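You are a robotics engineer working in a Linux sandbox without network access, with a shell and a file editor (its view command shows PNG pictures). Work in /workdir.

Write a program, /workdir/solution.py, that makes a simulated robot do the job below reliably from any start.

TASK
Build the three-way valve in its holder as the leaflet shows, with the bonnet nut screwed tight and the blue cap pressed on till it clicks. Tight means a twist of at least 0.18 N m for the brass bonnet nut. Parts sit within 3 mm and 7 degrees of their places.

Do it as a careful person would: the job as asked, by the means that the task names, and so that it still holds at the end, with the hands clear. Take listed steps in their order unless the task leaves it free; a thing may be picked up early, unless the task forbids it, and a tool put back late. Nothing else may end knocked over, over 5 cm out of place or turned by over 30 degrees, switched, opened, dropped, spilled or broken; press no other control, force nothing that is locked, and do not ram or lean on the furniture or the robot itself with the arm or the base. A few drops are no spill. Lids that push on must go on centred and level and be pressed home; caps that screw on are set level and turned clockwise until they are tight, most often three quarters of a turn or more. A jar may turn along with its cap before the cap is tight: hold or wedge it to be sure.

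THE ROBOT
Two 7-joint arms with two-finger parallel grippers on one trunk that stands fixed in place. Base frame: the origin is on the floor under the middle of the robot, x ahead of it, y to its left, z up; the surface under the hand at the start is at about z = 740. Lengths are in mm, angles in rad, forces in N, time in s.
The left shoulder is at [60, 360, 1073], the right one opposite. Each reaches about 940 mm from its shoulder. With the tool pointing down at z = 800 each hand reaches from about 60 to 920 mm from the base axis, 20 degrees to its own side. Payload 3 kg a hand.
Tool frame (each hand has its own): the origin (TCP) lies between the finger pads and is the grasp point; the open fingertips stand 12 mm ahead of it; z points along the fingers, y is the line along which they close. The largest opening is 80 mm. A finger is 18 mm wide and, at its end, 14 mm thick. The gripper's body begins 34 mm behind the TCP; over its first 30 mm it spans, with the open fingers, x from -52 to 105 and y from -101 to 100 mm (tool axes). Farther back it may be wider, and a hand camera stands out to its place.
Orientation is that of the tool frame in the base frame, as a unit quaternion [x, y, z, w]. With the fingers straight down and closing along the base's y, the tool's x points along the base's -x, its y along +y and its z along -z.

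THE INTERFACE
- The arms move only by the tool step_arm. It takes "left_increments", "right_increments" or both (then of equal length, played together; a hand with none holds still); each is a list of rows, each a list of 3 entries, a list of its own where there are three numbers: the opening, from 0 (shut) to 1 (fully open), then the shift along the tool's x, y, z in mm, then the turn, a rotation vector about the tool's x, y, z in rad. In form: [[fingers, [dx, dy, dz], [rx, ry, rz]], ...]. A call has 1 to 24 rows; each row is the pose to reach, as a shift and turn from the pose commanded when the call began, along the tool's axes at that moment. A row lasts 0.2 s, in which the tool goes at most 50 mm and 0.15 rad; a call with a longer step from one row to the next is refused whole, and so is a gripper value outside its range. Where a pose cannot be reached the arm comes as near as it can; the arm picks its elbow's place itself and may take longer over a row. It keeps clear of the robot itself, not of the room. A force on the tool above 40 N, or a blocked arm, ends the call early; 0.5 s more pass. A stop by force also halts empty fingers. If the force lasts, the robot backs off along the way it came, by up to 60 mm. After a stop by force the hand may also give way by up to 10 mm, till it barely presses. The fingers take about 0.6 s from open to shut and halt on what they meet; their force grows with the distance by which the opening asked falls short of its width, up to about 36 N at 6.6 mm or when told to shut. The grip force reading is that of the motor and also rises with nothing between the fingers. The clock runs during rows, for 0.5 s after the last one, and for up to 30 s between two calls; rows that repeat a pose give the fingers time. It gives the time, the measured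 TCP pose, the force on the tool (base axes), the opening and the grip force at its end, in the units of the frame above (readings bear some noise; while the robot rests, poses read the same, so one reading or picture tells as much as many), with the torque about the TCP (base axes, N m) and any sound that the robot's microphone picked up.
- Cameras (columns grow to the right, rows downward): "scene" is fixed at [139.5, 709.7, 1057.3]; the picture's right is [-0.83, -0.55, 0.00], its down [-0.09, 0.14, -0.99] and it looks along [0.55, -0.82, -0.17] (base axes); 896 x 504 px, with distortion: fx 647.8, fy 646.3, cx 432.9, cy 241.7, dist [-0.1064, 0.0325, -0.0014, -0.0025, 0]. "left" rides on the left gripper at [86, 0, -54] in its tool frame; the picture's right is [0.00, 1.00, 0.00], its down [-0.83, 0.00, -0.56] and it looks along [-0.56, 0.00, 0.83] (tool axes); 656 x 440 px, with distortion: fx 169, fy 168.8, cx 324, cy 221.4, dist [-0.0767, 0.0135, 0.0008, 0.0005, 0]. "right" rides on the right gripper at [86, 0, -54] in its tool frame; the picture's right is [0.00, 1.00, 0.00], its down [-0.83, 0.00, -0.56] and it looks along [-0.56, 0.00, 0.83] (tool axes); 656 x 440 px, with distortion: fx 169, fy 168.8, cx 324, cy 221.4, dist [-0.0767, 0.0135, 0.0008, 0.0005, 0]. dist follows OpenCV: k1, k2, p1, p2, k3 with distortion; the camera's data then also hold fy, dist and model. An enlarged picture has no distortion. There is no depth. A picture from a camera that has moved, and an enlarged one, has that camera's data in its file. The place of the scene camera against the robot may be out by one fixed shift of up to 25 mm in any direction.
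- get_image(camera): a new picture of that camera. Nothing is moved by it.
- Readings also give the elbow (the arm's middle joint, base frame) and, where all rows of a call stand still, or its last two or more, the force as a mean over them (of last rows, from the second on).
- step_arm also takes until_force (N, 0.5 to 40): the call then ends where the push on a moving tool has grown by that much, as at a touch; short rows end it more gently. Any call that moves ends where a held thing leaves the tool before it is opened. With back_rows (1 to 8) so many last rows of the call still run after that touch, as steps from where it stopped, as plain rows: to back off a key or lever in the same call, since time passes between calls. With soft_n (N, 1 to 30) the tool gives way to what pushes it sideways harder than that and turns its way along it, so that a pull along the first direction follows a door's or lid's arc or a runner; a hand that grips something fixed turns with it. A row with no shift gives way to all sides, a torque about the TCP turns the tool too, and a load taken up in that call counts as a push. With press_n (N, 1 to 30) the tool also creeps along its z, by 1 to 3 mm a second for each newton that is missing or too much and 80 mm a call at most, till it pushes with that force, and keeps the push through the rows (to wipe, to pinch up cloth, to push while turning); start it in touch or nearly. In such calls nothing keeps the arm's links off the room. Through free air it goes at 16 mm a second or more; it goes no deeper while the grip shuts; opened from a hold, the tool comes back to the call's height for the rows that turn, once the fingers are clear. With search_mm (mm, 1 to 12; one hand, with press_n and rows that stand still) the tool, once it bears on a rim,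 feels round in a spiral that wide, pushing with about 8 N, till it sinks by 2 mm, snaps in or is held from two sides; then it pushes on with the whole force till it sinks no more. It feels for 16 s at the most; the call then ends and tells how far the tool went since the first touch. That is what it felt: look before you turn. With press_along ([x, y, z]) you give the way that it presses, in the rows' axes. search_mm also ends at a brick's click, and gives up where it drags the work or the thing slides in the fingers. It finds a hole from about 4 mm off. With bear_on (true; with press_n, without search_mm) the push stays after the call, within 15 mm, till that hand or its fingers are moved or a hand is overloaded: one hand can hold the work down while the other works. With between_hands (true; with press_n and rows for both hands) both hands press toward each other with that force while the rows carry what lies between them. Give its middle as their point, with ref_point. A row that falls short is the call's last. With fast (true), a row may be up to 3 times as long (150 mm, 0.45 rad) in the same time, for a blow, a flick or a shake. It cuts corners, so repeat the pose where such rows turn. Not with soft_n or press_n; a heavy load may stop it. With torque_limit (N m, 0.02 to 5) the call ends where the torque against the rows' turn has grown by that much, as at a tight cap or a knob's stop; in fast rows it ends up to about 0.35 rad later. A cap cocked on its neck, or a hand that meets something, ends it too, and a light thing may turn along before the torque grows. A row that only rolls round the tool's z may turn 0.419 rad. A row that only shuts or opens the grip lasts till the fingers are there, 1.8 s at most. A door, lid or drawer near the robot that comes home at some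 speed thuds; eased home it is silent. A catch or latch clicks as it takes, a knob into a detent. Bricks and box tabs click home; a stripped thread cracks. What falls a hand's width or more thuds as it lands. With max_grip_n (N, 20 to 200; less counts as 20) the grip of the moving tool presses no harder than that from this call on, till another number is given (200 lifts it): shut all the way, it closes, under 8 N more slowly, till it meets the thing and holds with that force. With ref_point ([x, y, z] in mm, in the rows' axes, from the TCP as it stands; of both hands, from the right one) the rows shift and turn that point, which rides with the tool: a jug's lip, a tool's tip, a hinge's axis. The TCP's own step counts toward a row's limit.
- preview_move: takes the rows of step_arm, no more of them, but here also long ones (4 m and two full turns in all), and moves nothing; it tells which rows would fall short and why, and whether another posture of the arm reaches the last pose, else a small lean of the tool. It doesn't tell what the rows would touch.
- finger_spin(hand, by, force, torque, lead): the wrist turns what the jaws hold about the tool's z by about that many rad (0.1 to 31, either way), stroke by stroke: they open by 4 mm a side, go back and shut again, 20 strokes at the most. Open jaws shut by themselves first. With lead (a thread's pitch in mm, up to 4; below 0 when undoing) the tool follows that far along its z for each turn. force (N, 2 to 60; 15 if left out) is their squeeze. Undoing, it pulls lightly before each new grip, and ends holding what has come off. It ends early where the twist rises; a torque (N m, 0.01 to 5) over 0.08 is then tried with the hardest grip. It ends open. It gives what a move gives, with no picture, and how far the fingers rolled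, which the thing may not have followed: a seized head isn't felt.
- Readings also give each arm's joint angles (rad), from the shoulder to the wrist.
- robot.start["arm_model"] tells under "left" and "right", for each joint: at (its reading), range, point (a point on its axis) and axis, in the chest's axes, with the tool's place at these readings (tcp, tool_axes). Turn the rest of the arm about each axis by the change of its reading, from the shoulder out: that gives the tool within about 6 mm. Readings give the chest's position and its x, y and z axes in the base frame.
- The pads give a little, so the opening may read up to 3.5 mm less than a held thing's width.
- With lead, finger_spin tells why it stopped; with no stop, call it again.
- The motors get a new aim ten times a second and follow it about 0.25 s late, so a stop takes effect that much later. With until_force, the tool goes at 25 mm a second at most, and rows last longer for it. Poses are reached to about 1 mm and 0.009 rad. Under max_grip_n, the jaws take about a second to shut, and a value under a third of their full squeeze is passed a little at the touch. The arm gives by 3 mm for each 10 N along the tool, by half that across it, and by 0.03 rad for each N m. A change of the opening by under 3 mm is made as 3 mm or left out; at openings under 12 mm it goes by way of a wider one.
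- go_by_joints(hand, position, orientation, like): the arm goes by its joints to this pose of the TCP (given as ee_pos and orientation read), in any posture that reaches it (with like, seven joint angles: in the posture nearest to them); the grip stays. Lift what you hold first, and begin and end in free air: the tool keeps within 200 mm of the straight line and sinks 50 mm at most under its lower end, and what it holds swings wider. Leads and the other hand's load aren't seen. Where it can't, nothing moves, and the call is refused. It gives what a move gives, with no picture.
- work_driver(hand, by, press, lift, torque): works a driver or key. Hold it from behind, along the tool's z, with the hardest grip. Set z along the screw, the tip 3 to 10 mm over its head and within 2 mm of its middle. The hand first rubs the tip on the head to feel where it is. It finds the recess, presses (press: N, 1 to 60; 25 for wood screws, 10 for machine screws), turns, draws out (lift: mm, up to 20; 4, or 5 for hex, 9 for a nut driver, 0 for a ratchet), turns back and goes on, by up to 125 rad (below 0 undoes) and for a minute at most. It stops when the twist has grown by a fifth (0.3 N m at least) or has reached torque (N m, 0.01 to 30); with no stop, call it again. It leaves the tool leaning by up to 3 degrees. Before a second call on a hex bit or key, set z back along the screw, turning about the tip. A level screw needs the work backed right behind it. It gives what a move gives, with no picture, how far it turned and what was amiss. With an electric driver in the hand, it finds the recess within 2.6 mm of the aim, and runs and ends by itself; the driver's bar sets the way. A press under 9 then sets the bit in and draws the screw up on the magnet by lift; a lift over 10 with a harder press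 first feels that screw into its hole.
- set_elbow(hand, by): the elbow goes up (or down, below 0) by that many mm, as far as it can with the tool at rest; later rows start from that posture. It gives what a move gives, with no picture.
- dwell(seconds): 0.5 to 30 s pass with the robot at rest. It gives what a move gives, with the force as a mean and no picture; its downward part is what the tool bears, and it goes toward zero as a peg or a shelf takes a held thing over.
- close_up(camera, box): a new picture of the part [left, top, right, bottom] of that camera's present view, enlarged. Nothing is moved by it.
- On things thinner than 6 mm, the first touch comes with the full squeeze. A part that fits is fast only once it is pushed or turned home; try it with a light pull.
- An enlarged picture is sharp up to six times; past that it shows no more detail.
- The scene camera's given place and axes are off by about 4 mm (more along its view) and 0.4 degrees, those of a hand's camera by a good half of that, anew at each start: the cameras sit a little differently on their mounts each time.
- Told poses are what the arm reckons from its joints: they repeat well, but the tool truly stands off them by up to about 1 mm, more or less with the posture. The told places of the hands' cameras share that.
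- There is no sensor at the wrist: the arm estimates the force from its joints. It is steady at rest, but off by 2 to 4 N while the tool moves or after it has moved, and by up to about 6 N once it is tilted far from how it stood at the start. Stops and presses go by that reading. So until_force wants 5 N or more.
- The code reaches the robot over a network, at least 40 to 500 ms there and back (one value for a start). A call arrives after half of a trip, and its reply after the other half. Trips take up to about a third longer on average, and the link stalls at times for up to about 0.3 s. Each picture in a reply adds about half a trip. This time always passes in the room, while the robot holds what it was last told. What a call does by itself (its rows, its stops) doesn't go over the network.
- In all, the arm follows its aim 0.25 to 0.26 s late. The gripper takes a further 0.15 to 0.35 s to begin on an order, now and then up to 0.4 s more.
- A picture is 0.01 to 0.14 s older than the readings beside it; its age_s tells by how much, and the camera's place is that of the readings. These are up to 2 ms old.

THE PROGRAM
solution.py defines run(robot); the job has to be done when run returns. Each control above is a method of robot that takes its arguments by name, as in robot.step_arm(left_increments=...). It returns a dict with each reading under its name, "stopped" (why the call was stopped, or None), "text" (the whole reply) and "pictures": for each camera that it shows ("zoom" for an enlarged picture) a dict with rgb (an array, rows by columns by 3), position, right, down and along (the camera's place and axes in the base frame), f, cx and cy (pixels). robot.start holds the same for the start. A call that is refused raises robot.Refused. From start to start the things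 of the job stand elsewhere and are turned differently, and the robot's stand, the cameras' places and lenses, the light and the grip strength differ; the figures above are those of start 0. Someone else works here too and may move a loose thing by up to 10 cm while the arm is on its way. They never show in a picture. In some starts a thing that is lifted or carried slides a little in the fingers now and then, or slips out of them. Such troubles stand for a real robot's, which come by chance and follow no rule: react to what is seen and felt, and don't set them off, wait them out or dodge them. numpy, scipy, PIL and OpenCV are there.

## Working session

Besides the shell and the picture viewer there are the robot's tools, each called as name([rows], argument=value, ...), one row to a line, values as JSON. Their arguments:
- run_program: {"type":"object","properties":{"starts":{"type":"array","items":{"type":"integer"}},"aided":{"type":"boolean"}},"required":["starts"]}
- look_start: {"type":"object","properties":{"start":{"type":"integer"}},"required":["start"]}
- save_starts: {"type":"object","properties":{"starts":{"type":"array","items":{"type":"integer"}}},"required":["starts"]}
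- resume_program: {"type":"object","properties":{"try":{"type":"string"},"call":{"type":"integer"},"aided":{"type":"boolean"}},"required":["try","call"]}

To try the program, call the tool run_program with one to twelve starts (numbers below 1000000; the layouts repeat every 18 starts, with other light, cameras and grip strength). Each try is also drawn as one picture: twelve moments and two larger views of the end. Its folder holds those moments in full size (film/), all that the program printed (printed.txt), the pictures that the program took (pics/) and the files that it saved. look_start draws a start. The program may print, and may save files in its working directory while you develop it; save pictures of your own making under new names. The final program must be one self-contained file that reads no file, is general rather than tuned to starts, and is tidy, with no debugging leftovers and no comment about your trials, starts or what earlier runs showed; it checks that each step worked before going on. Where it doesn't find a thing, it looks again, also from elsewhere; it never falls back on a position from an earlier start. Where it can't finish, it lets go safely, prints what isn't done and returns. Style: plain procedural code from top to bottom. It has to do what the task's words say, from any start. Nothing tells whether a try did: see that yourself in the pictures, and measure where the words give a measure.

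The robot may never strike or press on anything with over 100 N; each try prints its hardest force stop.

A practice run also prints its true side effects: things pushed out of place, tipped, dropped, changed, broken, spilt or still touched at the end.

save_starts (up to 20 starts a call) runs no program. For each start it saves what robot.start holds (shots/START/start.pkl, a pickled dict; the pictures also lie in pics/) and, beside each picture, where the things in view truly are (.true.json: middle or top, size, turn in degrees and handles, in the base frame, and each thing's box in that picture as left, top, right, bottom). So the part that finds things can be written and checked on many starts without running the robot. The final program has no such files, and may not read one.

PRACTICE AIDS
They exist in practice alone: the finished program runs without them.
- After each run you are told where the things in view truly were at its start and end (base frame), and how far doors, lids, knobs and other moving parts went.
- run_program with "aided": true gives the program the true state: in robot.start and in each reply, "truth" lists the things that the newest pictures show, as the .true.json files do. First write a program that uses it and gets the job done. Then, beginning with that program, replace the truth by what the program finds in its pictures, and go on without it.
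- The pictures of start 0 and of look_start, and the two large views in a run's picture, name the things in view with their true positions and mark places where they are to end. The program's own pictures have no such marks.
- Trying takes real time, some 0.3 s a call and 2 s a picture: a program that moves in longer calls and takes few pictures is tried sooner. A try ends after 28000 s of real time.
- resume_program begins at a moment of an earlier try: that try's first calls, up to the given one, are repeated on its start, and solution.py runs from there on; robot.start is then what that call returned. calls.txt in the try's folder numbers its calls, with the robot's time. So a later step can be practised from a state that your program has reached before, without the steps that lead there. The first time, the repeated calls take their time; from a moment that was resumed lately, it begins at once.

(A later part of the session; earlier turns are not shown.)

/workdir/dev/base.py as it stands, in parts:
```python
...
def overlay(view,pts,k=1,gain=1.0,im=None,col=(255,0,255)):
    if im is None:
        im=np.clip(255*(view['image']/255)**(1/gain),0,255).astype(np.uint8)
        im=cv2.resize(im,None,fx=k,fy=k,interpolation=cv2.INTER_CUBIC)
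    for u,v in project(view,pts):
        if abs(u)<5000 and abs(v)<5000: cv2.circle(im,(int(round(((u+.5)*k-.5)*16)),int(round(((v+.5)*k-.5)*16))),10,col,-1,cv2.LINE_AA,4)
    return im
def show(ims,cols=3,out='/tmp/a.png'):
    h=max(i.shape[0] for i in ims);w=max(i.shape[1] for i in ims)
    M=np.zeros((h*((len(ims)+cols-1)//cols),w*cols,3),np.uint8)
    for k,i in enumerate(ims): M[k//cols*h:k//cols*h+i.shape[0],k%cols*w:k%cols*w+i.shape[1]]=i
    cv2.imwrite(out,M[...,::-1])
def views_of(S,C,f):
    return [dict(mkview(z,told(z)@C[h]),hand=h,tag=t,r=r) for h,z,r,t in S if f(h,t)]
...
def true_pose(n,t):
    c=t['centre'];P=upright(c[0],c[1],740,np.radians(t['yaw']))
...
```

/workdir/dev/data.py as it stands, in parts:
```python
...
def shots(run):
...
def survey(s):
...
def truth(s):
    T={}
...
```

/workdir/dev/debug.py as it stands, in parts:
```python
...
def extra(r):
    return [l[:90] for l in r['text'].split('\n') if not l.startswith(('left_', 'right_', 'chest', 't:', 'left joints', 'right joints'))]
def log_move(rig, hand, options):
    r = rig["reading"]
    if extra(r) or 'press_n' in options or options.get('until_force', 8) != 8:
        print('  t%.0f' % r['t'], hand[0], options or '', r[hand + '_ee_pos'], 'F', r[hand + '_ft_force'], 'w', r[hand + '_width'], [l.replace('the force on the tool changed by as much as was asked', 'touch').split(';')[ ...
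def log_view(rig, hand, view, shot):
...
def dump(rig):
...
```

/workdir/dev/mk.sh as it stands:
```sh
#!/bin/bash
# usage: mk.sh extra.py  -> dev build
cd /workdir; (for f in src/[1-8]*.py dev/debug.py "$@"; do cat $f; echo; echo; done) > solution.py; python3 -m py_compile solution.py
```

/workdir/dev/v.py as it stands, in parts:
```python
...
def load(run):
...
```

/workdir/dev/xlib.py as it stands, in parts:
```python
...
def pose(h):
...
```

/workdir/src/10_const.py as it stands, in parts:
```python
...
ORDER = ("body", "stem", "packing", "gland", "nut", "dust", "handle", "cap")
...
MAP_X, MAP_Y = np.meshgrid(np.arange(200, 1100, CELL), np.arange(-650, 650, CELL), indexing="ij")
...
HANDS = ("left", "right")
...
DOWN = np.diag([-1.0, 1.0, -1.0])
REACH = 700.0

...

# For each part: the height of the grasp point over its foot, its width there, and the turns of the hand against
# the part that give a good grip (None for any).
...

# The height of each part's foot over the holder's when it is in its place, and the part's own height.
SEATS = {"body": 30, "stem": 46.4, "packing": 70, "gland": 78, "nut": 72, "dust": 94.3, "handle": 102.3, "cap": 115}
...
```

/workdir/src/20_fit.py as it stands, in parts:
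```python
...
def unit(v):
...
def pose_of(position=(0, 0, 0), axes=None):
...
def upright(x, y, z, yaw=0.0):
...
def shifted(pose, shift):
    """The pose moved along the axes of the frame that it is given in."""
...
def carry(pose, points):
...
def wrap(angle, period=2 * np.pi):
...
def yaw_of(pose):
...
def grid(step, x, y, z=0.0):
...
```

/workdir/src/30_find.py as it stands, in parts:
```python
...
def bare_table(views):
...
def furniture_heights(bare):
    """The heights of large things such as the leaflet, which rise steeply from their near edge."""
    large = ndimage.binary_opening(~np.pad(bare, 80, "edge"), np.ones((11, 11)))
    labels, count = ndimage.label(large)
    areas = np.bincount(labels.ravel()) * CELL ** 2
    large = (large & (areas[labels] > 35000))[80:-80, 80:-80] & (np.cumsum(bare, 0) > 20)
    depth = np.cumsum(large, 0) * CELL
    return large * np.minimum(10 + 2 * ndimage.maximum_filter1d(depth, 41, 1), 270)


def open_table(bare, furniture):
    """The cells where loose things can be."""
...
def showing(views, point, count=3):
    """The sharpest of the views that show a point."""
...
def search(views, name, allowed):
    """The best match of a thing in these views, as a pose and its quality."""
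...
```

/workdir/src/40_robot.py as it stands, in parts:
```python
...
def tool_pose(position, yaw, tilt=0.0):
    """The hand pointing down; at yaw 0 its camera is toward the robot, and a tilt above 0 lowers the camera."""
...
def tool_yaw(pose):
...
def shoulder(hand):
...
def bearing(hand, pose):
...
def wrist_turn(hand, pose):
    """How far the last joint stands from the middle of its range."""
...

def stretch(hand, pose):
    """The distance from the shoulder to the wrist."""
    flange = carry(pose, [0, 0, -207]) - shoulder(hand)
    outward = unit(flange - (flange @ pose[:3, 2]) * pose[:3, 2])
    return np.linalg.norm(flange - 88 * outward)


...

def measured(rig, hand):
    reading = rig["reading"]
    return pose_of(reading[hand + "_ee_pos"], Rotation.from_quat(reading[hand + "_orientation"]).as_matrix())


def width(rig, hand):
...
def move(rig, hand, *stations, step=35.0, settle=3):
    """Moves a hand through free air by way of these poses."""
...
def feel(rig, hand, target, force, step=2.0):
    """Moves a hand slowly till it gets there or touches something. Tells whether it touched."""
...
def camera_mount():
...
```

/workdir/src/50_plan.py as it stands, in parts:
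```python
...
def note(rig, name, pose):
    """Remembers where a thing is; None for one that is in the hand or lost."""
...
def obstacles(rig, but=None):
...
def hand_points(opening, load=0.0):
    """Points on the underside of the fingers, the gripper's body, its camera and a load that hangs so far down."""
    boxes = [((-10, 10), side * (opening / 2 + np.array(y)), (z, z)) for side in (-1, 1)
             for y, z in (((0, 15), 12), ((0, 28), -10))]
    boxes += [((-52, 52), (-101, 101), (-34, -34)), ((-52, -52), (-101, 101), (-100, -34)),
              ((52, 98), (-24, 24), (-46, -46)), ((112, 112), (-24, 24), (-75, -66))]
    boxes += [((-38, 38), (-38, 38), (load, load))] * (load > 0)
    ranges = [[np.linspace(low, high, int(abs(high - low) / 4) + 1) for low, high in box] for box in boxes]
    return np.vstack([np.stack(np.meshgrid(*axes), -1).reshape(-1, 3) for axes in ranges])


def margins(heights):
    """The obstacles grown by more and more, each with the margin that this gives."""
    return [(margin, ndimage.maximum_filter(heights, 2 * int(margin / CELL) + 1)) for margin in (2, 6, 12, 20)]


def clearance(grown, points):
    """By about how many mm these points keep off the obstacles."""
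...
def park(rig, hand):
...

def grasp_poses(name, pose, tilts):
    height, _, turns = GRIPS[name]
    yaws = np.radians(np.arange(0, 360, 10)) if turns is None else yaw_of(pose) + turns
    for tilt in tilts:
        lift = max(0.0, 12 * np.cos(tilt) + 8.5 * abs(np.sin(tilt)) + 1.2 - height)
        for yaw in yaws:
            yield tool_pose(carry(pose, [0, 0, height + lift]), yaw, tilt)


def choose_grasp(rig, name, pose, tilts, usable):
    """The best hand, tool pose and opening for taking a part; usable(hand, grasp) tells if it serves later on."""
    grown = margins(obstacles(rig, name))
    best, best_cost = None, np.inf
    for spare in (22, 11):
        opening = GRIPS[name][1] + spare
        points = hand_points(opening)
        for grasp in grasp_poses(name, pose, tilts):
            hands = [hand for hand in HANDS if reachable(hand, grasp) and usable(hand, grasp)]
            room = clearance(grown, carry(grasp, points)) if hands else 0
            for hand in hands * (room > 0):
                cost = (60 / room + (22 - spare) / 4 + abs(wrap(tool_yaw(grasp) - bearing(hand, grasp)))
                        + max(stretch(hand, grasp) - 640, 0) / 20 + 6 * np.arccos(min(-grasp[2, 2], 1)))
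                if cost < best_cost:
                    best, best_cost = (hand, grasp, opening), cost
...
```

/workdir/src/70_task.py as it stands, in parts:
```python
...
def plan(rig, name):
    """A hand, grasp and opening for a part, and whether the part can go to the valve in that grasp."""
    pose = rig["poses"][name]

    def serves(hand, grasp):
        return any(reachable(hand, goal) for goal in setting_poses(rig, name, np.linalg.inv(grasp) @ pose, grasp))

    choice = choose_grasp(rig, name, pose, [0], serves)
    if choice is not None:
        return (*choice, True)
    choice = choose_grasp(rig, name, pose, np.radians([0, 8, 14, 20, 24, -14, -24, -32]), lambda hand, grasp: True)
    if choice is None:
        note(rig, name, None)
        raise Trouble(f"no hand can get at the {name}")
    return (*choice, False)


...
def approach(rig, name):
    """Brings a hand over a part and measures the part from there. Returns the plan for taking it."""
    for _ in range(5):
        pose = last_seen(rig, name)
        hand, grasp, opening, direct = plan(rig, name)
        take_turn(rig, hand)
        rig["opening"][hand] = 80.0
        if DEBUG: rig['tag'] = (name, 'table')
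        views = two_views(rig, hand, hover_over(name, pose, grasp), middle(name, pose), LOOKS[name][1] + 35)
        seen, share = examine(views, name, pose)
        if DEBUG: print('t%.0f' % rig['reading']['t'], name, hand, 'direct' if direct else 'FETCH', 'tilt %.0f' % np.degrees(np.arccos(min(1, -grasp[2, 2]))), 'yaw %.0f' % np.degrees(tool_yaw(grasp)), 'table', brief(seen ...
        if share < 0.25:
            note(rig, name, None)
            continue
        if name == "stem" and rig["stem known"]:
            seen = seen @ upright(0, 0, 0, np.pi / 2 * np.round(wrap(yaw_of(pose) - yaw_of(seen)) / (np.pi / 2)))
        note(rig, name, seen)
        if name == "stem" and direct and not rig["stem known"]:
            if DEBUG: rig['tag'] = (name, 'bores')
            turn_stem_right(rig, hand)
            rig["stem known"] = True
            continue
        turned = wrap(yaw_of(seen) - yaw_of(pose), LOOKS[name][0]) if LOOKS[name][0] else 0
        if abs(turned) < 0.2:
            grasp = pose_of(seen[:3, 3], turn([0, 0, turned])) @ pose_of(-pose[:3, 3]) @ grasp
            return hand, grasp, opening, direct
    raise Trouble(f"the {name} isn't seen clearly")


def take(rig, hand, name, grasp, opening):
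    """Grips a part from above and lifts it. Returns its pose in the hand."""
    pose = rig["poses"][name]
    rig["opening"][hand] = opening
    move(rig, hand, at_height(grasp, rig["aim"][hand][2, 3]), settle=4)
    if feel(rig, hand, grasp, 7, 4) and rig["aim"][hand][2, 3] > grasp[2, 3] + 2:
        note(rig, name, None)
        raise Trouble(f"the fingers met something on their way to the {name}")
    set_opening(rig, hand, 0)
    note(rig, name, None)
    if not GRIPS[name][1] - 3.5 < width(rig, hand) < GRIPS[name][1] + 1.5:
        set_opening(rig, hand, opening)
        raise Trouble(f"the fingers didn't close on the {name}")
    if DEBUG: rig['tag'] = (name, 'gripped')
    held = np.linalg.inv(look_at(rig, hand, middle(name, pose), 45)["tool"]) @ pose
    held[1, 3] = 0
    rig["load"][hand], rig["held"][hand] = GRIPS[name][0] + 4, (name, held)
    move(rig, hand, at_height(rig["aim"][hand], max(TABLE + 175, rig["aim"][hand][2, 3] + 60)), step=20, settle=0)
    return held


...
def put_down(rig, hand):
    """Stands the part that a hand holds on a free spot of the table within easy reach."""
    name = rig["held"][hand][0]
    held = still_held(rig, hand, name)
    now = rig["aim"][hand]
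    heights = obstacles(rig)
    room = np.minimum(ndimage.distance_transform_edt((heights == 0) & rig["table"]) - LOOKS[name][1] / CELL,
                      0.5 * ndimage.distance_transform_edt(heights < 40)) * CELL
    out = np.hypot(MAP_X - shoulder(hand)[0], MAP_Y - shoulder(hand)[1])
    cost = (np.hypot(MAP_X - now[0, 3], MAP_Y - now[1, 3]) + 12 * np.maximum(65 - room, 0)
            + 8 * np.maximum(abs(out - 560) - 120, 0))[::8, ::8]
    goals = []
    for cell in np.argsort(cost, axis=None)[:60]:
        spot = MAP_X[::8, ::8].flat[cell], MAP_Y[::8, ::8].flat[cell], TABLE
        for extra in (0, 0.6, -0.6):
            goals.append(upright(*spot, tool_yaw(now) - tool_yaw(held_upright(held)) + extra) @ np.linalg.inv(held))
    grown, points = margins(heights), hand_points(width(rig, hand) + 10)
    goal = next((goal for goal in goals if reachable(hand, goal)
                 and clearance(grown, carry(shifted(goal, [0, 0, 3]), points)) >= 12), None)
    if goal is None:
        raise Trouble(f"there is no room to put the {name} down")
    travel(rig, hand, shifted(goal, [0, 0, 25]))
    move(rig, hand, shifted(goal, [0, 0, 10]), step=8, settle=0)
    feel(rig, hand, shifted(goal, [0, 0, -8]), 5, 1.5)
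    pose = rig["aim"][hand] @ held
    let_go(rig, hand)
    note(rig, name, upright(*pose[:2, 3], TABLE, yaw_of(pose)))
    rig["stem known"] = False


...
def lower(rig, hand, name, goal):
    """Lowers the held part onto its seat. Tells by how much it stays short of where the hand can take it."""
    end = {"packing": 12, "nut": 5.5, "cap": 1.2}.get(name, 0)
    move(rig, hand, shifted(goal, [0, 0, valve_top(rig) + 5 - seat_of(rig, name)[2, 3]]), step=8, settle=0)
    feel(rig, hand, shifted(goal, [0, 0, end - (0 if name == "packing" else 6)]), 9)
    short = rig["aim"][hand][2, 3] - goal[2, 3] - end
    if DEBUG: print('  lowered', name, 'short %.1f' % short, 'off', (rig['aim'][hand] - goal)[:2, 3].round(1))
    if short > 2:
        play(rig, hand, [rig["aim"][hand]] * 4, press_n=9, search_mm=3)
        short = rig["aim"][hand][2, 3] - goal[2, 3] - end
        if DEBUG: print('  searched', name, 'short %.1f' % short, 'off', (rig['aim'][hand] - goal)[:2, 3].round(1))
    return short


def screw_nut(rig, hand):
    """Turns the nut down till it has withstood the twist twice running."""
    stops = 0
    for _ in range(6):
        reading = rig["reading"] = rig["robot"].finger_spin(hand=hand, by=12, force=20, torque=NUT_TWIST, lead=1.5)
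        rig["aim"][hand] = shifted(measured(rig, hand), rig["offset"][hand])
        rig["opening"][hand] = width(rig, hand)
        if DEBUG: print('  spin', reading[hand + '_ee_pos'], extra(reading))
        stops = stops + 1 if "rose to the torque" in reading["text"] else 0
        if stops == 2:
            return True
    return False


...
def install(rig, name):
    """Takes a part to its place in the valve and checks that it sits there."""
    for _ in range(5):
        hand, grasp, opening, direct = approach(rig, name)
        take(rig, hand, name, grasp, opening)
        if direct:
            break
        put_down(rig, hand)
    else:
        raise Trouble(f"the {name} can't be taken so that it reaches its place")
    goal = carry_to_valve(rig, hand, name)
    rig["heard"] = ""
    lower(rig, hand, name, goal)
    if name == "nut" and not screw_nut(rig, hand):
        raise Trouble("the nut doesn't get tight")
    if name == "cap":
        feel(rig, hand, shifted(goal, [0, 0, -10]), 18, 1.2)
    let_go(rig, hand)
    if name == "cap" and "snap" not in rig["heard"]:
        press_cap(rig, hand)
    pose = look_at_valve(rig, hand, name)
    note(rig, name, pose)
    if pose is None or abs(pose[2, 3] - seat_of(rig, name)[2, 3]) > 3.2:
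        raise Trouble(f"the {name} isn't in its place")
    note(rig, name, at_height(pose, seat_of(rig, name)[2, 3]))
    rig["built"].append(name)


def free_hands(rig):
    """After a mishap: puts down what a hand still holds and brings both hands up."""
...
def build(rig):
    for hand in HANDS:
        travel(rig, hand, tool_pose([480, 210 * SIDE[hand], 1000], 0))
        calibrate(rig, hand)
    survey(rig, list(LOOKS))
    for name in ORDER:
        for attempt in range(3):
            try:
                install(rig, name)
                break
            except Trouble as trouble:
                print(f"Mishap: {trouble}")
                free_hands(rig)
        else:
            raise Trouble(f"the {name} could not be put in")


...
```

```bash
cd /workdir; python3 - <<'E'
def sub(p,a,b,c=1):
    s=open(p).read();assert a in s,(p,a);open(p,'w').write(s.replace(a,b,c))
sub('src/10_const.py','REACH = 700.0','UPPER_ARM, FOREARM, REACH = 326.6, 392.8, 710.0\nTILTS = np.radians([0, 8, 14, 20, 25, 30, 34, -14, -24, -32, -40])')
s=open('src/10_const.py').read()
a=s.index('# For each part: the height of the grasp');b=s.index("# The height of each part's foot")
s=s[:a]+'''# For each part: the height of the grasp point over its foot, and the good grips, each as the turn of the hand
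# against the part (in degrees) and the width there.
GRIPS = {
    "body": (43.0, [(angle, 28.0) for angle in range(30, 360, 60)]),
    "stem": (67.5, [(angle, 7.0) for angle in range(0, 360, 90)]),
    "packing": (13.2, [(angle, 19.2) for angle in range(0, 360, 10)]),
    "gland": (16.5, [(angle, 26.0) for angle in range(0, 360, 10)]),
    "nut": (21.0, [(angle, 34.0) for angle in range(30, 360, 60)]),
    "dust": (13.2, [(angle, 24.0) for angle in range(0, 360, 10)]),
    "handle": (13.2, [(end + angle, 21.2) for end in (0, 180) for angle in (0, 12, -12, 24, -24)]
               + [(90, 56.0), (270, 56.0)]),
    "cap": (13.2, [(angle, 18.0) for angle in range(0, 360, 10)]),
}

'''+s[b:]
open('src/10_const.py','w').write(s)
s=open('src/40_robot.py').read()
a=s.index('def stretch');b=s.index('def measured')
s=s[:a]+'''def wrist(hand, pose):
    """Where the wrist is, from the shoulder."""
    flange = carry(pose, [0, 0, -207]) - shoulder(hand)
    return flange - 88 * unit(flange - (flange @ pose[:3, 2]) * pose[:3, 2])


def stretch(hand, pose):
    return np.linalg.norm(wrist(hand, pose))


def wrist_bend(hand, pose):
    """By how much the tool points more steeply down than the forearm."""
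    x, y, z = wrist(hand, pose)
    length = min(stretch(hand, pose), UPPER_ARM + FOREARM - 1)
    forearm = np.arccos((FOREARM ** 2 + length ** 2 - UPPER_ARM ** 2) / (2 * FOREARM * length)) + 0.21
    return np.arctan2(-pose[2, 2], pose[:2, 2] @ unit(np.array([x, y]))) - forearm - np.arctan2(-z, np.hypot(x, y))


def reachable(hand, pose):
    """Whether an arm gets to a pose without turning its wrist over."""
    twist = abs(wrist_turn(hand, pose))
    return 230 < stretch(hand, pose) < REACH and twist < 2.55 and wrist_bend(hand, pose) > 0.3 * max(twist, 1) - 0.55


'''+s[b:]
open('src/40_robot.py','w').write(s)
sub('src/50_plan.py','((52, 98), (-24, 24), (-46, -46))','((52, 96), (-24, 24), (-50, -50))')
sub('src/50_plan.py','def margins(','''def arm_points(hand, pose):
    """Points under the wrist, which comes low when the hand is tilted."""
    return np.vstack([centre + grid(6, radius, radius) - [0, 0, drop] for centre, radius, drop in (
        (carry(pose, [0, 0, -170]), 50, 45), (shoulder(hand) + wrist(hand, pose), 90, 62))])


def margins(''')
s=open('src/50_plan.py').read()
a=s.index('def grasp_poses')
s=s[:a]+'''def grasp_poses(name, pose, tilts):
    """Tool poses for gripping a standing part, each with the part's width there."""
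    height, grips = GRIPS[name]
    for tilt in tilts:
        lift = max(0.0, 12 * np.cos(tilt) + 8.5 * abs(np.sin(tilt)) + 1.2 - height)
        for angle, size in grips:
            yield tool_pose(carry(pose, [0, 0, height + lift]), yaw_of(pose) + np.radians(angle), tilt), size


def choose_grasp(rig, name, grasps, usable):
    """The best of these grasps as hand, tool pose, width and opening; usable(hand, grasp) tells if one serves."""
    grown = margins(obstacles(rig, name))
    best, best_cost = None, np.inf
    for grasp, size in grasps:
        for hand in [hand for hand in HANDS if reachable(hand, grasp) and usable(hand, grasp)]:
            for spare in (22, 11):
                room = clearance(grown, np.vstack([carry(grasp, hand_points(size + spare)), arm_points(hand, grasp)]))
                cost = (60 / max(room, 1) + (22 - spare) / 4 + abs(wrap(tool_yaw(grasp) - bearing(hand, grasp)))
                        + max(stretch(hand, grasp) - 660, 0) / 15 + 4 * np.arccos(min(-grasp[2, 2], 1)) + size / 5)
                if room and cost < best_cost:
                    best, best_cost = (hand, grasp, size, size + spare), cost
    return best
'''
open('src/50_plan.py','w').write(s)
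p='src/70_task.py'
sub(p,'''choice = choose_grasp(rig, name, pose, [0], serves)''','''choice = choose_grasp(rig, name, (grip for grip in grasp_poses(name, pose, [0]) if grip[1] < 50), serves)''')
sub(p,'''choose_grasp(rig, name, pose, np.radians([0, 8, 14, 20, 24, -14, -24, -32]), lambda''','''choose_grasp(rig, name, grasp_poses(name, pose, TILTS), lambda''')
sub(p,'hand, grasp, opening, direct = plan','hand, grasp, size, opening, direct = plan')
sub(p,'return hand, grasp, opening, direct','return hand, grasp, size, opening, direct')
sub(p,'def take(rig, hand, name, grasp, opening)','def take(rig, hand, name, grasp, size, opening)')
sub(p,'if not GRIPS[name][1] - 3.5 < width(rig, hand) < GRIPS[name][1] + 1.5','if not size - 3.5 < width(rig, hand) < size + 1.5')
sub(p,'''        hand, grasp, opening, direct = approach(rig, name)
        take(rig, hand, name, grasp, opening)''','''        hand, grasp, size, opening, direct = approach(rig, name)
        take(rig, hand, name, grasp, size, opening)''')
sub(p,'''                 and clearance(grown, carry(shifted(goal, [0, 0, 3]), points)) >= 12), None)''','''                 and clearance(grown, np.vstack([carry(shifted(goal, [0, 0, 3]), points), arm_points(hand, goal)])) >= 12), None)''')
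sub(p,"    cost = (np.hypot(MAP_X - now[0, 3], MAP_Y - now[1, 3]) + 12 * np.maximum(65 - room, 0)\n            + 8 * np.maximum(abs(out - 560) - 120, 0))[::8, ::8]",
"    cost = (np.hypot(MAP_X - now[0, 3], MAP_Y - now[1, 3]) + 12 * np.maximum(65 - room, 0)\n            + 20 * np.maximum(abs(out - 620) - 140, 0))[::8, ::8]")
sub(p,'[:60]:','[:150]:')
sub(p,'if short > 2:','if short > 3.2:')
sub(p,'''        rig["opening"][hand] = width(rig, hand)
''','''        rig["opening"][hand] = width(rig, hand)
        move(rig, hand, pose_of([*axis, rig["aim"][hand][2, 3]], rig["aim"][hand][:3, :3]))
''')
sub(p,'    stops = 0\n','    stops, axis = 0, rig["aim"][hand][:2, 3]\n')
sub(p,'''    for name in ORDER:
        for attempt''','''    for name in ORDER[1:]:
        try:
            if name in rig["poses"] and not plan(rig, name)[-1]:
                hand, *grip, direct = approach(rig, name)
                if not direct:
                    take(rig, hand, name, *grip)
                    put_down(rig, hand)
        except Trouble as trouble:
            print(f"Mishap: {trouble}")
            free_hands(rig)
    for name in ORDER:
        for attempt''')
sub('dev/debug.py',"def log_move(rig, hand, options):\n    r = rig[\"reading\"]\n","def log_move(rig, hand, options):\n    r = rig[\"reading\"]\n    if abs(r[hand + '_joint angles'][4]) > 1.0: print('  J5', hand, r[hand + '_joint angles'], r[hand + '_ee_pos'])\n")
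sub('dev/debug.py',"if extra(r) or 'press_n' in options or options.get('until_force', 8) != 8:","if extra(r) or 'press_n' in options:")
E
cat > dev/g3.py <<'E'
from base import *
import data,time
CAL=pickle.load(open('/workdir/dev/cal.pkl','rb'))
for s in map(int,sys.argv[1:]):
    T=truth(s);rig=dict(poses={},heights={},built=[])
    S=data.survey(s);V=views_of(S,CAL[s],lambda h,t:True)[:0] or None
    V=[v for v in views_of(S,CAL[s],lambda h,t:True) if v['f']<700 and v['f']>400]
    bare=bare_table(V);rig['furniture']=furniture_heights(bare);rig['table']=open_table(bare,rig['furniture'])
    P,q=search(V,'holder',rig['table']);note(rig,'holder',P)
    for n in ORDER+('stand',):
        if n in T: note(rig,n,true_pose(n,T[n]))
    out=[]
    for n in ORDER:
        r=dict(rig,poses=dict(rig['poses']))
        r['poses']['body']=rig['poses']['body'] if n=='body' else P@upright(0,0,30)
        if n not in('body','stem'): r['poses']['stem']=P@upright(0,0,46)
        try:
            h,g,sz,op,d=plan(r,n)
            out.append(f"{n}:{h[0]}{np.degrees(tool_yaw(g)):.0f}"+('' if d else f"/FETCH tilt{np.degrees(np.arccos(min(1,-g[2,2]))):.0f} w{sz:.0f} st{stretch(h,g):.0f}")+('' if op-sz>20 else '/tight'))
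        except Trouble as e: out.append(f'{n}:NONE')
    print(s,*out,flush=True)
E
cd dev; sed -n 1,12p s1.py
```

```text
from base import *
import base,time
base.DEBUG=len(sys.argv)<4
CAL=pickle.load(open('cal.pkl','rb'))
ims=[]
for s in map(int,sys.argv[1:]):
    S=survey(s);T=truth(s);t0=time.time()
    V=views_of(S,CAL[s],lambda h,t:t[0]=='survey')
    bare=bare_table(V);Hh=furniture_heights(bare)
    ims.append(np.dstack([Hh*.9,bare*120,0*Hh]).astype(np.uint8)[::-1,::-1])
    allowed=open_table(bare,Hh)
    out=[]
```

```bash
cd /workdir/dev; python3 - <<'E'
s=open('g3.py').read()
a=s.index("    S=data");b=s.index("    bare=")
s=s[:a]+"    V=views_of(data.survey(s),CAL[s],lambda h,t:t[0]=='survey')\n"+s[b:]
open('g3.py','w').write(s)
E
export OMP_NUM_THREADS=1 OPENBLAS_NUM_THREADS=1; time (python3 g3.py 0 1 2 3 4 5 6 7 8 > /tmp/o1 2>&1 & python3 g3.py 9 10 11 12 13 14 15 16 17 > /tmp/o2 2>&1; wait); cat /tmp/o1 /tmp/o2
```

```text
0 body:r51 stem:l2 packing:l-33/FETCH tilt25 w19 st591 gland:r5 nut:r-35 dust:r61 handle:NONE cap:r60
1 body:l-35 stem:l-8 packing:l-20 gland:r177/FETCH tilt24 w26 st690 nut:r53 dust:r63 handle:r-54 cap:l-37/FETCH tilt20 w18 st575
2 body:l-39 stem:l-6 packing:l-20 gland:l-169 nut:r14 dust:r-5 handle:l-80 cap:r-7
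3 body:r45 stem:l4/FETCH tilt20 w7 st661 packing:r64/FETCH tilt20 w19 st675 gland:r42/FETCH tilt14 w26 st631 nut:r-20/FETCH tilt14 w34 st705 dust:r3 handle:r8 cap:r-3
4 body:l-23 stem:l-49 packing:r11/FETCH tilt25 w19 st691 gland:r17/FETCH tilt20 w26 st656 nut:r13 dust:r6 handle:r60 cap:r11
5 body:l4/FETCH tilt25 w28 st661 stem:l45 packing:l-79 gland:r6 nut:r31 dust:r-23 handle:r49 cap:r-12
6 body:r65 stem:l-11 packing:l-152 gland:l-9 nut:r-57 dust:l-38 handle:r98/FETCH tilt14 w21 st558 cap:r88
7 body:l-26 stem:l-82 packing:l176 gland:r84 nut:r51 dust:r41 handle:r43/FETCH tilt14 w56 st659 cap:r28
8 body:r16 stem:l-12 packing:r69 gland:l-80 nut:r-5 dust:l-5 handle:r8 cap:r21
9 body:l-57 stem:l-41/FETCH tilt30 w7 st663 packing:r-20/FETCH tilt8 w19 st695 gland:r8/FETCH tilt14 w26 st678 nut:l12 dust:r89 handle:r55 cap:r-4/FETCH tilt25 w18 st641
10 body:l48 stem:r50 packing:l-78 gland:l-93 nut:r31 dust:r11 handle:l-63 cap:r3
11 body:l8 stem:l-70 packing:l-39 gland:r26 nut:r34 dust:l-1 handle:r-40 cap:r37
12 body:l46 stem:r76 packing:l-7 gland:r89 nut:r33 dust:l-40 handle:r-44 cap:l-24
13 body:l7 stem:r42 packing:r39 gland:l-4 nut:l-83 dust:r6 handle:l-38 cap:r26
14 body:l-76 stem:r6 packing:r6 gland:r76 nut:r2 dust:r-179/FETCH tilt32 w24 st709 handle:r3 cap:r14/FETCH tilt20 w18 st691
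15 body:l-6 stem:r38 packing:l-11 gland:r32 nut:l13 dust:r2 handle:r-20 cap:r-0
16 body:r13 stem:l27 packing:l9 gland:r28 nut:r-63 dust:r-2 handle:NONE cap:l-80
17 body:r30 stem:r96 packing:l-12 gland:l-4 nut:l-74 dust:r13 handle:r37 cap:r46
real	1m31.405s
user	1m58.085s
sys	0m1.735s
```

```bash
cd /workdir/dev; cat > g4.py <<'E'
from base import *
import data
CAL=pickle.load(open('/workdir/dev/cal.pkl','rb'));ims=[]
for s in (0,16):
    T=truth(s);rig=dict(poses={},heights={},built=[])
    V=views_of(data.survey(s),CAL[s],lambda h,t:t[0]=='survey')
    bare=bare_table(V);rig['furniture']=furniture_heights(bare);rig['table']=open_table(bare,rig['furniture'])
    for n in ORDER+('stand',):
        if n in T: note(rig,n,true_pose(n,T[n]))
    print(T['handle'],T.get('leaflet'))
    im=np.clip(obstacles(rig)*2,0,255).astype(np.uint8)
    ims.append(cv2.resize(np.dstack([im,np.maximum(im,bare*40).astype(np.uint8),im])[::-1,::-1][:220,280:620],None,fx=2,fy=2,interpolation=0))
    v=showing(V,rig['poses']['handle'][:3,3])[0];ims.append(overlay(v,np.zeros((0,3)),1,1.2))
    grown=margins(obstacles(rig,'handle'))
    for g,sz in grasp_poses('handle',rig['poses']['handle'],TILTS):
        if stretch('right',g)<716: print(round(np.degrees(tool_yaw(g))),round(np.degrees(np.arccos(-g[2,2]))),sz,round(stretch('right',g)),reachable('right',g),clearance(grown,carry(g,hand_points(sz+11))),clearance(grown,arm_points('right',g)),end=' | ')
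    print()
show(ims,2)
E
python3 g4.py
```

```text
{'name': 'red wing handle', 'centre': [896.0, -324.0, 748.0], 'size': [57.0, 21.0, 16.0], 'yaw': 165.0, 'tilt': 0, 'foot_top_z': [740.0, 756.0], 'box': [299, 286, 306, 299]} None
-3 14 21.2 715 False 0 12 | 9 14 21.2 715 False 0 20 | -15 20 21.2 703 True 0 12 | -3 20 21.2 700 True 0 20 | -27 20 21.2 707 True 0 12 | 9 20 21.2 701 True 0 20 | -39 20 21.2 714 False 0 6 | -15 25 21.2 693 True 0 20 | -3 25 21.2 690 True 0 20 | -27 25 21.2 698 True 0 20 | 9 25 21.2 690 True 0 20 | -39 25 21.2 706 True 0 12 | -15 30 21.2 685 True 0 20 | -3 30 21.2 682 True 0 20 | -27 30 21.2 690 True 0 20 | 9 30 21.2 682 True 0 20 | -39 30 21.2 699 True 0 20 | -15 34 21.2 679 True 0 20 | -3 34 21.2 677 True 0 20 | -27 34 21.2 685 True 0 20 | 9 34 21.2 677 True 0 20 | -39 34 21.2 695 True 0 20 | 177 14 21.2 715 False 0 12 | -171 14 21.2 715 False 0 20 | 165 24 21.2 695 True 0 20 | 177 24 21.2 692 True 0 20 | 153 24 21.2 700 True 0 12 | -171 24 21.2 692 True 0 20 | 141 24 21.2 708 True 0 12 | 165 32 21.2 682 True 0 20 | 177 32 21.2 679 True 0 20 | 153 32 21.2 688 True 0 20 | -171 32 21.2 679 True 0 20 | 141 32 21.2 697 True 0 20 | 165 40 21.2 674 False 0 20 | 177 40 21.2 672 False 0 20 | 153 40 21.2 679 True 0 20 | -171 40 21.2 672 False 0 20 | 141 40 21.2 689 True 0 20 | 
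{'name': 'red wing handle', 'centre': [872.0, -155.0, 748.0], 'size': [57.0, 21.0, 16.0], 'yaw': 115.0, 'tilt': 0, 'foot_top_z': [740.0, 756.0], 'box': [368, 293, 386, 301]} None
25 20 56.0 702 True 0 20 | 25 25 56.0 692 True 0 20 | -41 30 21.2 715 False 0 20 | 25 30 56.0 684 True 0 20 | -41 34 21.2 711 False 0 20 | 25 34 56.0 678 True 0 20 | -155 24 56.0 694 False 20 20 | 139 32 21.2 713 False 0 20 | -155 32 56.0 681 False 20 20 | 139 40 21.2 707 True 0 20 | -155 40 56.0 673 False 0 12 | 
```

View /tmp/a.png

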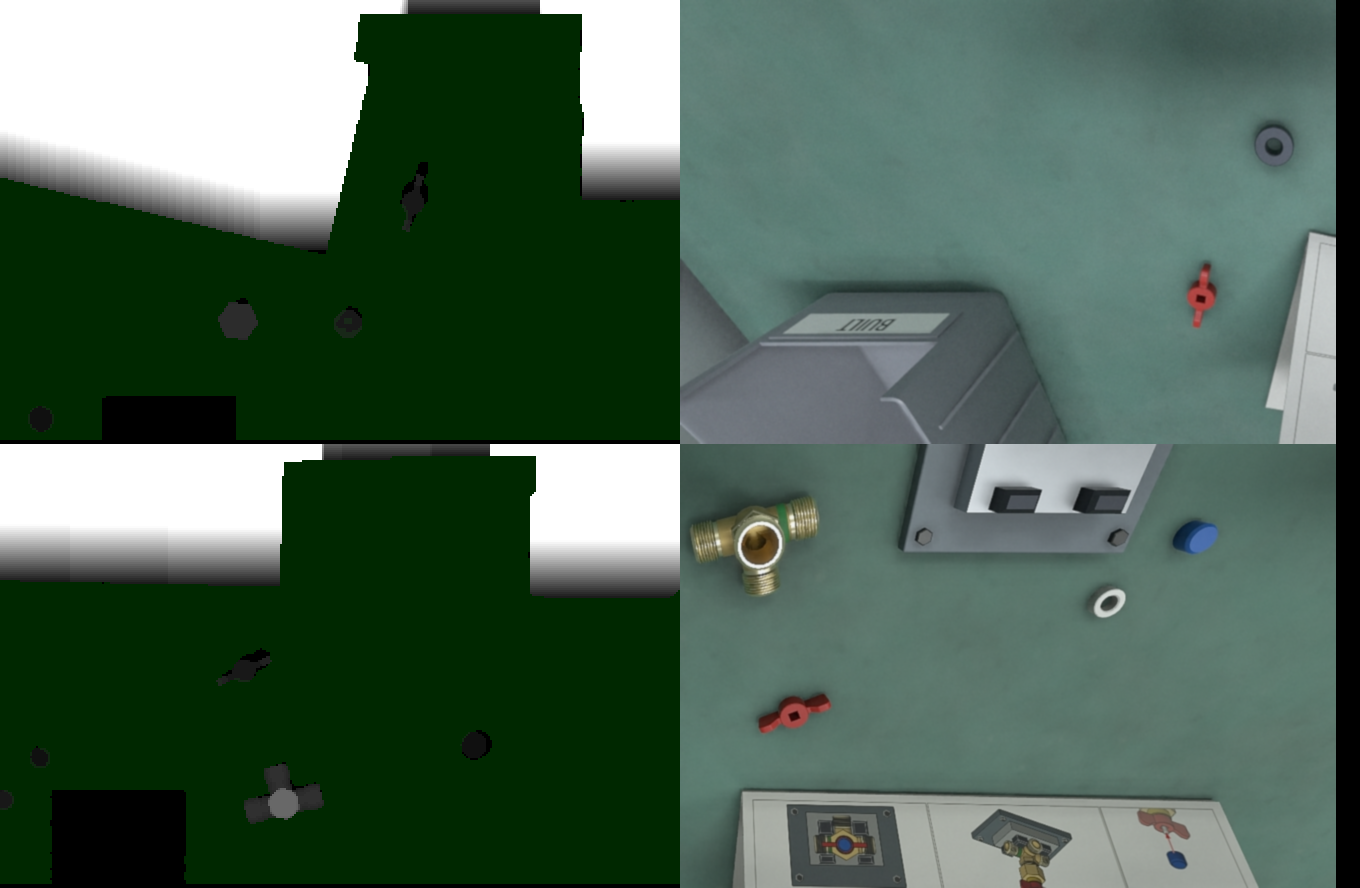

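```bash
cd /workdir/dev; cat > g5.py <<'E'
from base import *
import data,json
CAL=pickle.load(open('/workdir/dev/cal.pkl','rb'));H={}
for s in range(18):
    T=truth(s)
    V=views_of(data.survey(s),CAL[s],lambda h,t:t[0]=='survey')
    bare=bare_table(V);F=furniture_heights(bare)
    P,q=search(V,'holder',open_table(bare,F));H[s]=(P,F,open_table(bare,F))
    print(s,P[:2,3].round(),[(n[:3],*(np.array(t['centre'][:2])-P[:2,3]).round().astype(int).tolist()) for n,t in T.items() if np.linalg.norm(np.array(t['centre'][:2])-P[:2,3])<190],T['leaflet'] if 'leaflet' in T else '')
pickle.dump(H,open('holders.pkl','wb'))
E
python3 g5.py | cut -c1-330
```

```text
0 [650. -79.] [('dus', 30, 127), ('nut', 128, -70), ('cap', -9, -150)] 
1 [699.  21.] [('bod', -78, 131), ('ste', 74, 95), ('gla', 115, -39), ('dus', -69, -152), ('nut', -76, -78), ('cap', 31, 122)] 
2 [550. -80.] [('bod', -103, 158), ('dus', 92, -24), ('han', -29, -138)] 
3 [ 650. -129.] [('bod', -120, 127), ('pac', 124, 128), ('gla', -38, 131), ('han', 80, 67), ('nut', 176, 55)] 
4 [649.  19.] [('ste', 144, 87), ('pac', 174, -38), ('nut', -84, -110)] 
5 [ 650. -129.] [('pac', 7, 116), ('gla', -117, 13), ('dus', 72, -139), ('han', -27, -170), ('nut', 99, -6)] 
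6 [551. -81.] [('dus', -80, 110), ('han', 115, -73), ('nut', 38, -133)] {'name': 'leaflet', 'centre': [900.0, -203.0, 873.0], 'size': [420.0, 193.0, 265.0], 'yaw': -106.0, 'tilt': 0, 'foot_top_z': [740.0, 1005.0], 'box': [237, 239, 421, 362]}
7 [599.  70.] [('bod', 135, -48), ('gla', -45, 116), ('dus', -76, -110), ('nut', -113, 7), ('cap', 88, -148)] 
8 [550. -30.] [('bod', 151, -12), ('ste', -154, 51), ('pac', 104, 90), ('gla', -9, -126), ('nut', 90, -157), ('cap', -105, -74)] 
9 [651. -81.] [('pac', 132, 45), ('gla', 168, -30), ('dus', -70, -133), ('han', 27, -154), ('nut', 88, 156)] 
10 [548.  19.] [('bod', 99, 131), ('ste', -35, 122), ('pac', -25, -125)] {'name': 'leaflet', 'centre': [902.0, 60.0, 873.0], 'size': [420.0, 193.0, 265.0], 'yaw': -100.0, 'tilt': 0, 'foot_top_z': [740.0, 1005.0], 'box': [381, 235, 578, 370]}
11 [549. -29.] [('ste', -21, 167), ('pac', -125, 66), ('gla', 144, -6), ('han', 80, -154), ('cap', -119, -64)] 
12 [548.  20.] [('ste', -21, 168), ('pac', 94, -29), ('gla', -49, 99), ('dus', 58, -147)] {'name': 'leaflet', 'centre': [886.0, 34.0, 873.0], 'size': [420.0, 193.0, 265.0], 'yaw': -96.0, 'tilt': 0, 'foot_top_z': [740.0, 1005.0], 'box': [355, 238, 543, 340]}
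13 [598. -31.] [('pac', -154, -21), ('han', -133, -119), ('nut', 151, 50), ('cap', 145, -30)] 
14 [650. -29.] [('bod', -138, -26), ('ste', -132, 67), ('pac', 102, -10), ('gla', -54, 131), ('han', 31, -153), ('nut', 91, -91)] 
15 [699.  21.] [('ste', -98, 10), ('gla', -68, -138), ('han', 85, -130), ('nut', 91, 74)] 
16 [699. -30.] [('bod', 52, -162), ('pac', 86, 79), ('gla', -146, -28), ('nut', -69, -120), ('cap', 44, 115)] 
17 [650. -81.] [('bod', 86, -111), ('ste', 100, 49), ('dus', 166, -56)] {'name': 'leaflet', 'centre': [968.0, 5.0, 873.0], 'size': [420.0, 193.0, 265.0], 'yaw': -90.0, 'tilt': 0, 'foot_top_z': [740.0, 1005.0], 'box': [327, 270, 452, 347]}
```

```bash
cd /workdir; cat > dev/e4.py <<'E'
def run(robot):
    rig = {"robot": robot, "reading": robot.start, "heard": "", "poses": {}, "heights": {}, "built": [], "furniture": np.zeros(MAP_X.shape)}
    rig["aim"] = {hand: measured(rig, hand) for hand in HANDS}
    for key, value in (("mount", camera_mount()), ("offset", np.zeros(3)), ("opening", 80.0), ("load", 0), ("held", None)):
        rig[key] = dict.fromkeys(HANDS, value)
    h='right';rig['opening'][h]=10
    park(rig,'left')
    try:
        for lateral in (90,50,0):
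            for back in (62,72,82,92):
                P=lambda z:tool_pose([550-back,-80-23-lateral,z],0,np.radians(-35))
                move(rig,h,P(860) if back==62 else P(800))
                move(rig,h,P(795))
                feel(rig,h,P(745),7,2.5)
                print('lateral',lateral,'jaw offsets',back-30,back-15,'z',round(rig['aim'][h][2,3]-740,1),'under',round(44.5-rig['aim'][h][2,3]+740,1))
                move(rig,h,P(800))
    finally: print('='*1500)
E
dev/mk.sh dev/e4.py
```

```text
(no output)
```

run_program(starts=[6])

```text
start 6: the program ran to its end; ended at 100 s after 49 calls; force stops 0; side effects: none; picture: runs/018_start6/film.png
truly, at the start (base frame, mm): green-marked valve body middle [414.0, 184.0, 765.0], turned -85.0 degrees; steel valve stem middle [679.0, 116.0, 778.0], turned -101.0 degrees; white packing ring middle [766.0, 139.0, 744.0], turned -162.0 degrees; black steel gland middle [557.0, 315.0, 746.0], turned 131.0 degrees; yellow dust ring middle [471.0, 29.0, 744.0], turned -68.0 degrees; red wing handle middle [666.0, -154.0, 748.0], turned 74.0 degrees; brass bonnet nut middle [589.0, -214.0, 751.0], turned 93.0 degrees; blue stem cap middle [596.0, -270.0, 746.0], turned 108.0 degrees; plug stand middle [600.0, 200.0, 747.0], turned -90.0 degrees; leaflet middle [900.0, -203.0, 873.0], turned -106.0 degrees
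truly, at the end (base frame, mm): green-marked valve body middle [414.0, 184.0, 765.0], turned -85.0 degrees; steel valve stem middle [679.0, 116.0, 778.0], turned -101.0 degrees; white packing ring middle [766.0, 139.0, 744.0], turned -162.0 degrees; black steel gland middle [557.0, 315.0, 746.0], turned 131.0 degrees; yellow dust ring middle [471.0, 29.0, 744.0], turned -68.0 degrees; red wing handle middle [666.0, -154.0, 748.0], turned 74.0 degrees; brass bonnet nut middle [589.0, -214.0, 751.0], turned 93.0 degrees; blue stem cap middle [596.0, -270.0, 746.0], turned 108.0 degrees; plug stand middle [600.0, 200.0, 747.0], turned -90.0 degrees; leaflet middle [900.0, -203.0, 873.0], turned -106.0 degrees
15.8 under 28.7
  t62 r {'until_force': 7} [468.2, -153.1, 755.6] F [1.8, -1.4, 0.6] w 10.1 ['stopped in row 18 (right hand): touch']
lateral 50 jaw offsets 52 67 z 15.6 under 28.9
  t70 r {'until_force': 7} [458.3, -153.3, 755.6] F [1.4, -1.1, 0.3] w 10.1 ['stopped in row 18 (right hand): touch']
lateral 50 jaw offsets 62 77 z 15.6 under 28.9
  t78 r {'until_force': 7} [488.7, -103.6, 766.6] F [0.7, -1.8, 2.2] w 10.1 ['stopped in row 13 (right hand): touch']
lateral 0 jaw offsets 32 47 z 26.6 under 17.9
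  t86 r {'until_force': 7} [479.0, -102.7, 768.4] F [2.2, -1.6, 1.1] w 10.1 ['stopped in row 13 (right hand): touch']
lateral 0 jaw offsets 42 57 z 28.4 under 16.1
  t92 r {'until_force': 7} [468.3, -103.0, 776.6] F [1.0, -1.4, 1.4] w 10.1 ['stopped in row 10 (right hand): touch']
lateral 0 jaw offsets 52 67 z 36.6 under 7.9
  t99 r {'until_force': 7} [457.5, -102.8, 777.4] F [0.2, -1.1, 1.8] w 10.1 ['stopped in row 9 (right hand): touch']
lateral 0 jaw offsets 62 77 z 37.4 under 7.1
============================================================================================================================================================================================================================================================================================================================================================================================================================================================================================================================================================================================================================================================================================================================================================================================================================================================================================================================================================================================================================================================================================================================================================================================================================================================================================================================================================================================================================================================================================================================================================
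```

```bash
cd /workdir; grep lateral runs/018*/printed.txt
```

```text
lateral 90 jaw offsets 32 47 z 24.3 under 20.2
lateral 90 jaw offsets 42 57 z 15.3 under 29.2
lateral 90 jaw offsets 52 67 z 15.3 under 29.2
lateral 90 jaw offsets 62 77 z 15.3 under 29.2
lateral 50 jaw offsets 32 47 z 24.0 under 20.5
lateral 50 jaw offsets 42 57 z 15.8 under 28.7
lateral 50 jaw offsets 52 67 z 15.6 under 28.9
lateral 50 jaw offsets 62 77 z 15.6 under 28.9
lateral 0 jaw offsets 32 47 z 26.6 under 17.9
lateral 0 jaw offsets 42 57 z 28.4 under 16.1
lateral 0 jaw offsets 52 67 z 36.6 under 7.9
lateral 0 jaw offsets 62 77 z 37.4 under 7.1
```

```bash
cd /workdir; python3 - <<'E'
s=open('src/50_plan.py').read()
a=s.index('    boxes += [((-52, 52)');b=s.index('    boxes += [((-38')
s=s[:a]+'''    boxes += [((-21, 21), (-102, 102), (-34, -34)), ((-52, 52), (-35, 35), (-37, -37)),
              ((-26, -26), (-102, 102), (-95, -60)), ((26, 26), (-102, 102), (-95, -60)),
              ((52, 96), (-24, 24), (-50, -50)), ((112, 112), (-24, 24), (-75, -66))]
'''+s[b:]
open('src/50_plan.py','w').write(s)
s=open('src/10_const.py').read()
s=s.replace('(0, 12, -12, 24, -24)]','(0, 11, -11, 22, -22, 33, -33)]')
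open('src/10_const.py','w').write(s)
s=open('dev/g3.py').read()
a=s.index("    V=views");b=s.index("    for n in ORDER+")
s=s[:a]+"    P,rig['furniture'],rig['table']=pickle.load(open('/workdir/dev/holders.pkl','rb'))[s];note(rig,'holder',P)\n"+s[b:]
open('dev/g3.py','w').write(s)
E
cd dev; export OMP_NUM_THREADS=1 OPENBLAS_NUM_THREADS=1; time (python3 g3.py 0 1 2 3 4 5 6 7 8 > /tmp/o1 2>&1 & python3 g3.py 9 10 11 12 13 14 15 16 17 > /tmp/o2 2>&1; wait); cat /tmp/o1 /tmp/o2 | grep -E "FETCH|NONE|tight"
```

```text
0 body:r51 stem:l2 packing:l7 gland:r5 nut:r25 dust:r41 handle:NONE cap:r40
1 body:l-35 stem:l-8 packing:l-20 gland:r27/FETCH tilt14 w26 st706 nut:r53 dust:r63 handle:r-45 cap:l-37/FETCH tilt20 w18 st575
3 body:r45 stem:l4/FETCH tilt20 w7 st661 packing:r64/FETCH tilt25 w19 st667 gland:l-48 nut:r-20/FETCH tilt20 w34 st694 dust:r3 handle:r17 cap:r-3
4 body:l-23 stem:l-49 packing:r21/FETCH tilt20 w19 st699 gland:r17/FETCH tilt20 w26 st656 nut:r13 dust:r6 handle:r51 cap:r11
5 body:l4/FETCH tilt25 w28 st661 stem:l45 packing:r71 gland:r26 nut:r31 dust:r-3 handle:r40 cap:r-12
9 body:l-57 stem:l-41/FETCH tilt30 w7 st663 packing:r60/FETCH tilt20 w19 st667 gland:r28/FETCH tilt25 w26 st654 nut:l12 dust:r19 handle:r33 cap:r-4
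14 body:r44 stem:r6 packing:r26 gland:r76 nut:r2 dust:r-169/FETCH tilt32 w24 st706 handle:r37 cap:r4/FETCH tilt14 w18 st707
16 body:r13 stem:l27 packing:l-11 gland:l-42 nut:r-63 dust:r-2 handle:r148/FETCH tilt32 w21 st702 cap:l-60
real	0m18.184s
user	0m34.190s
sys	0m0.825s
```

```bash
cd /workdir/dev; cat > g4.py <<'E'
from base import *
s=0;T=truth(s);rig=dict(poses={},heights={},built=[])
P,rig['furniture'],rig['table']=pickle.load(open('/workdir/dev/holders.pkl','rb'))[s];note(rig,'holder',P)
for n in ORDER+('stand',):
    if n in T: note(rig,n,true_pose(n,T[n]))
Hs=margins(obstacles(rig,'handle'))[0][1]
for g,sz in grasp_poses('handle',rig['poses']['handle'],TILTS):
    if reachable('right',g) and abs(wrap(tool_yaw(g)-.25,np.pi))<.15:
        p0=hand_points(sz+11);p=carry(g,p0);c=np.round((p[:,:2]-[200,-650])/2).astype(int);b=Hs[c[:,0],c[:,1]]
        d=p[:,2]-740-b-np.where(b>0,3.5,.3);k=d.argmin()
        print(round(np.degrees(tool_yaw(g))),round(np.degrees(np.arccos(-g[2,2]))),p0[k].round(),p[k].round(),b[k],d[k].round(1))
F=rig['furniture']
for x in range(844,900,6): print(x,F[(x-200)//2,(-260+650)//2:(-200+650)//2:2].astype(int))
E
python3 g4.py
```

```text
7 20 [-21.  74. -34.] [ 895. -250.  795.] 110.0 -59.0
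18 20 [-21.  82. -34.] [ 878. -244.  795.] 74.0 -23.0
7 25 [-21.  74. -34.] [ 892. -250.  795.] 102.0 -50.1
18 25 [-21.  82. -34.] [ 875. -245.  795.] 70.0 -18.1
7 30 [-21.  78. -34.] [ 888. -246.  796.] 94.0 -41.7
18 30 [-21.  86. -34.] [ 871. -242.  796.] 58.0 -5.7
7 34 [-21.  78. -34.] [ 885. -247.  796.] 86.0 -33.7
18 34 [-21.  86. -34.] [ 868. -243.  796.] 54.0 -1.7
-173 24 [ 21. -82. -34.] [ 891. -242.  795.] 102.0 -50.3
-173 32 [ 21. -86. -34.] [ 885. -239.  796.] 90.0 -37.7
844 [0 0 0 0 0 0 0 0 0 0 0 0 0 0 0]
850 [ 0  0  0  0  0  0 14 14 14 14 14 14 14  0  0]
856 [ 0  0  0  0  0  0 26 26 26 26 26 26 26 26 26]
862 [ 0  0  0  0  0 38 38 38 38 38 38 38 38 38 38]
868 [ 0  0  0  0  0 50 50 50 50 50 50 50 50 50 50]
874 [ 0  0  0  0  0 62 62 62 62 62 62 62 62 62 62]
880 [ 0  0  0  0 74 74 74 74 74 74 74 74 74 74 74]
886 [ 0  0  0  0 86 86 86 86 86 86 86 86 86 86 86]
892 [ 0  0  0 98 98 98 98 98 98 98 98 98 98 98 98]
898 [  0   0   0 110 110 110 110 110 110 110 110 110 110 110 110]
```

```bash
cd /workdir; python3 - <<'E'
def sub(p,a,b,c=1):
    s=open(p).read();assert a in s,(p,a);open(p,'w').write(s.replace(a,b,c))
sub('src/30_find.py','np.minimum(10 + 2 *','np.minimum(5 + 2 *')
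sub('src/50_plan.py','''            yield tool_pose(carry(pose, [0, 0, height + lift]), yaw_of(pose) + np.radians(angle), tilt), size''','''            grasp = tool_pose(carry(pose, [0, 0, height + lift]), yaw_of(pose) + np.radians(angle), tilt)
            yield shifted(grasp, grasp[:3, 2] * [-8, -8, 0]), size''')
E
cd dev; python3 - <<'E'
import pickle,numpy as np
H=pickle.load(open('holders.pkl','rb'))
pickle.dump({s:(P,np.where(F>0,F-5,0),t) for s,(P,F,t) in H.items()},open('holders.pkl','wb'))
E
python3 g3.py 0 14 16; cd ..; dev/mk.sh
```

```text
0 body:r51 stem:l2 packing:l7 gland:r5 nut:r25 dust:r41 handle:r18/FETCH tilt34 w21 st675 cap:r40
14 body:r44 stem:r6 packing:r26 gland:r76 nut:r2 dust:r-169/FETCH tilt32 w24 st702 handle:r37 cap:r4/FETCH tilt14 w18 st705
16 body:r13 stem:l27 packing:l-11 gland:l-42 nut:r-63 dust:r-2 handle:r-32/FETCH tilt25 w21 st709 cap:l-60
```

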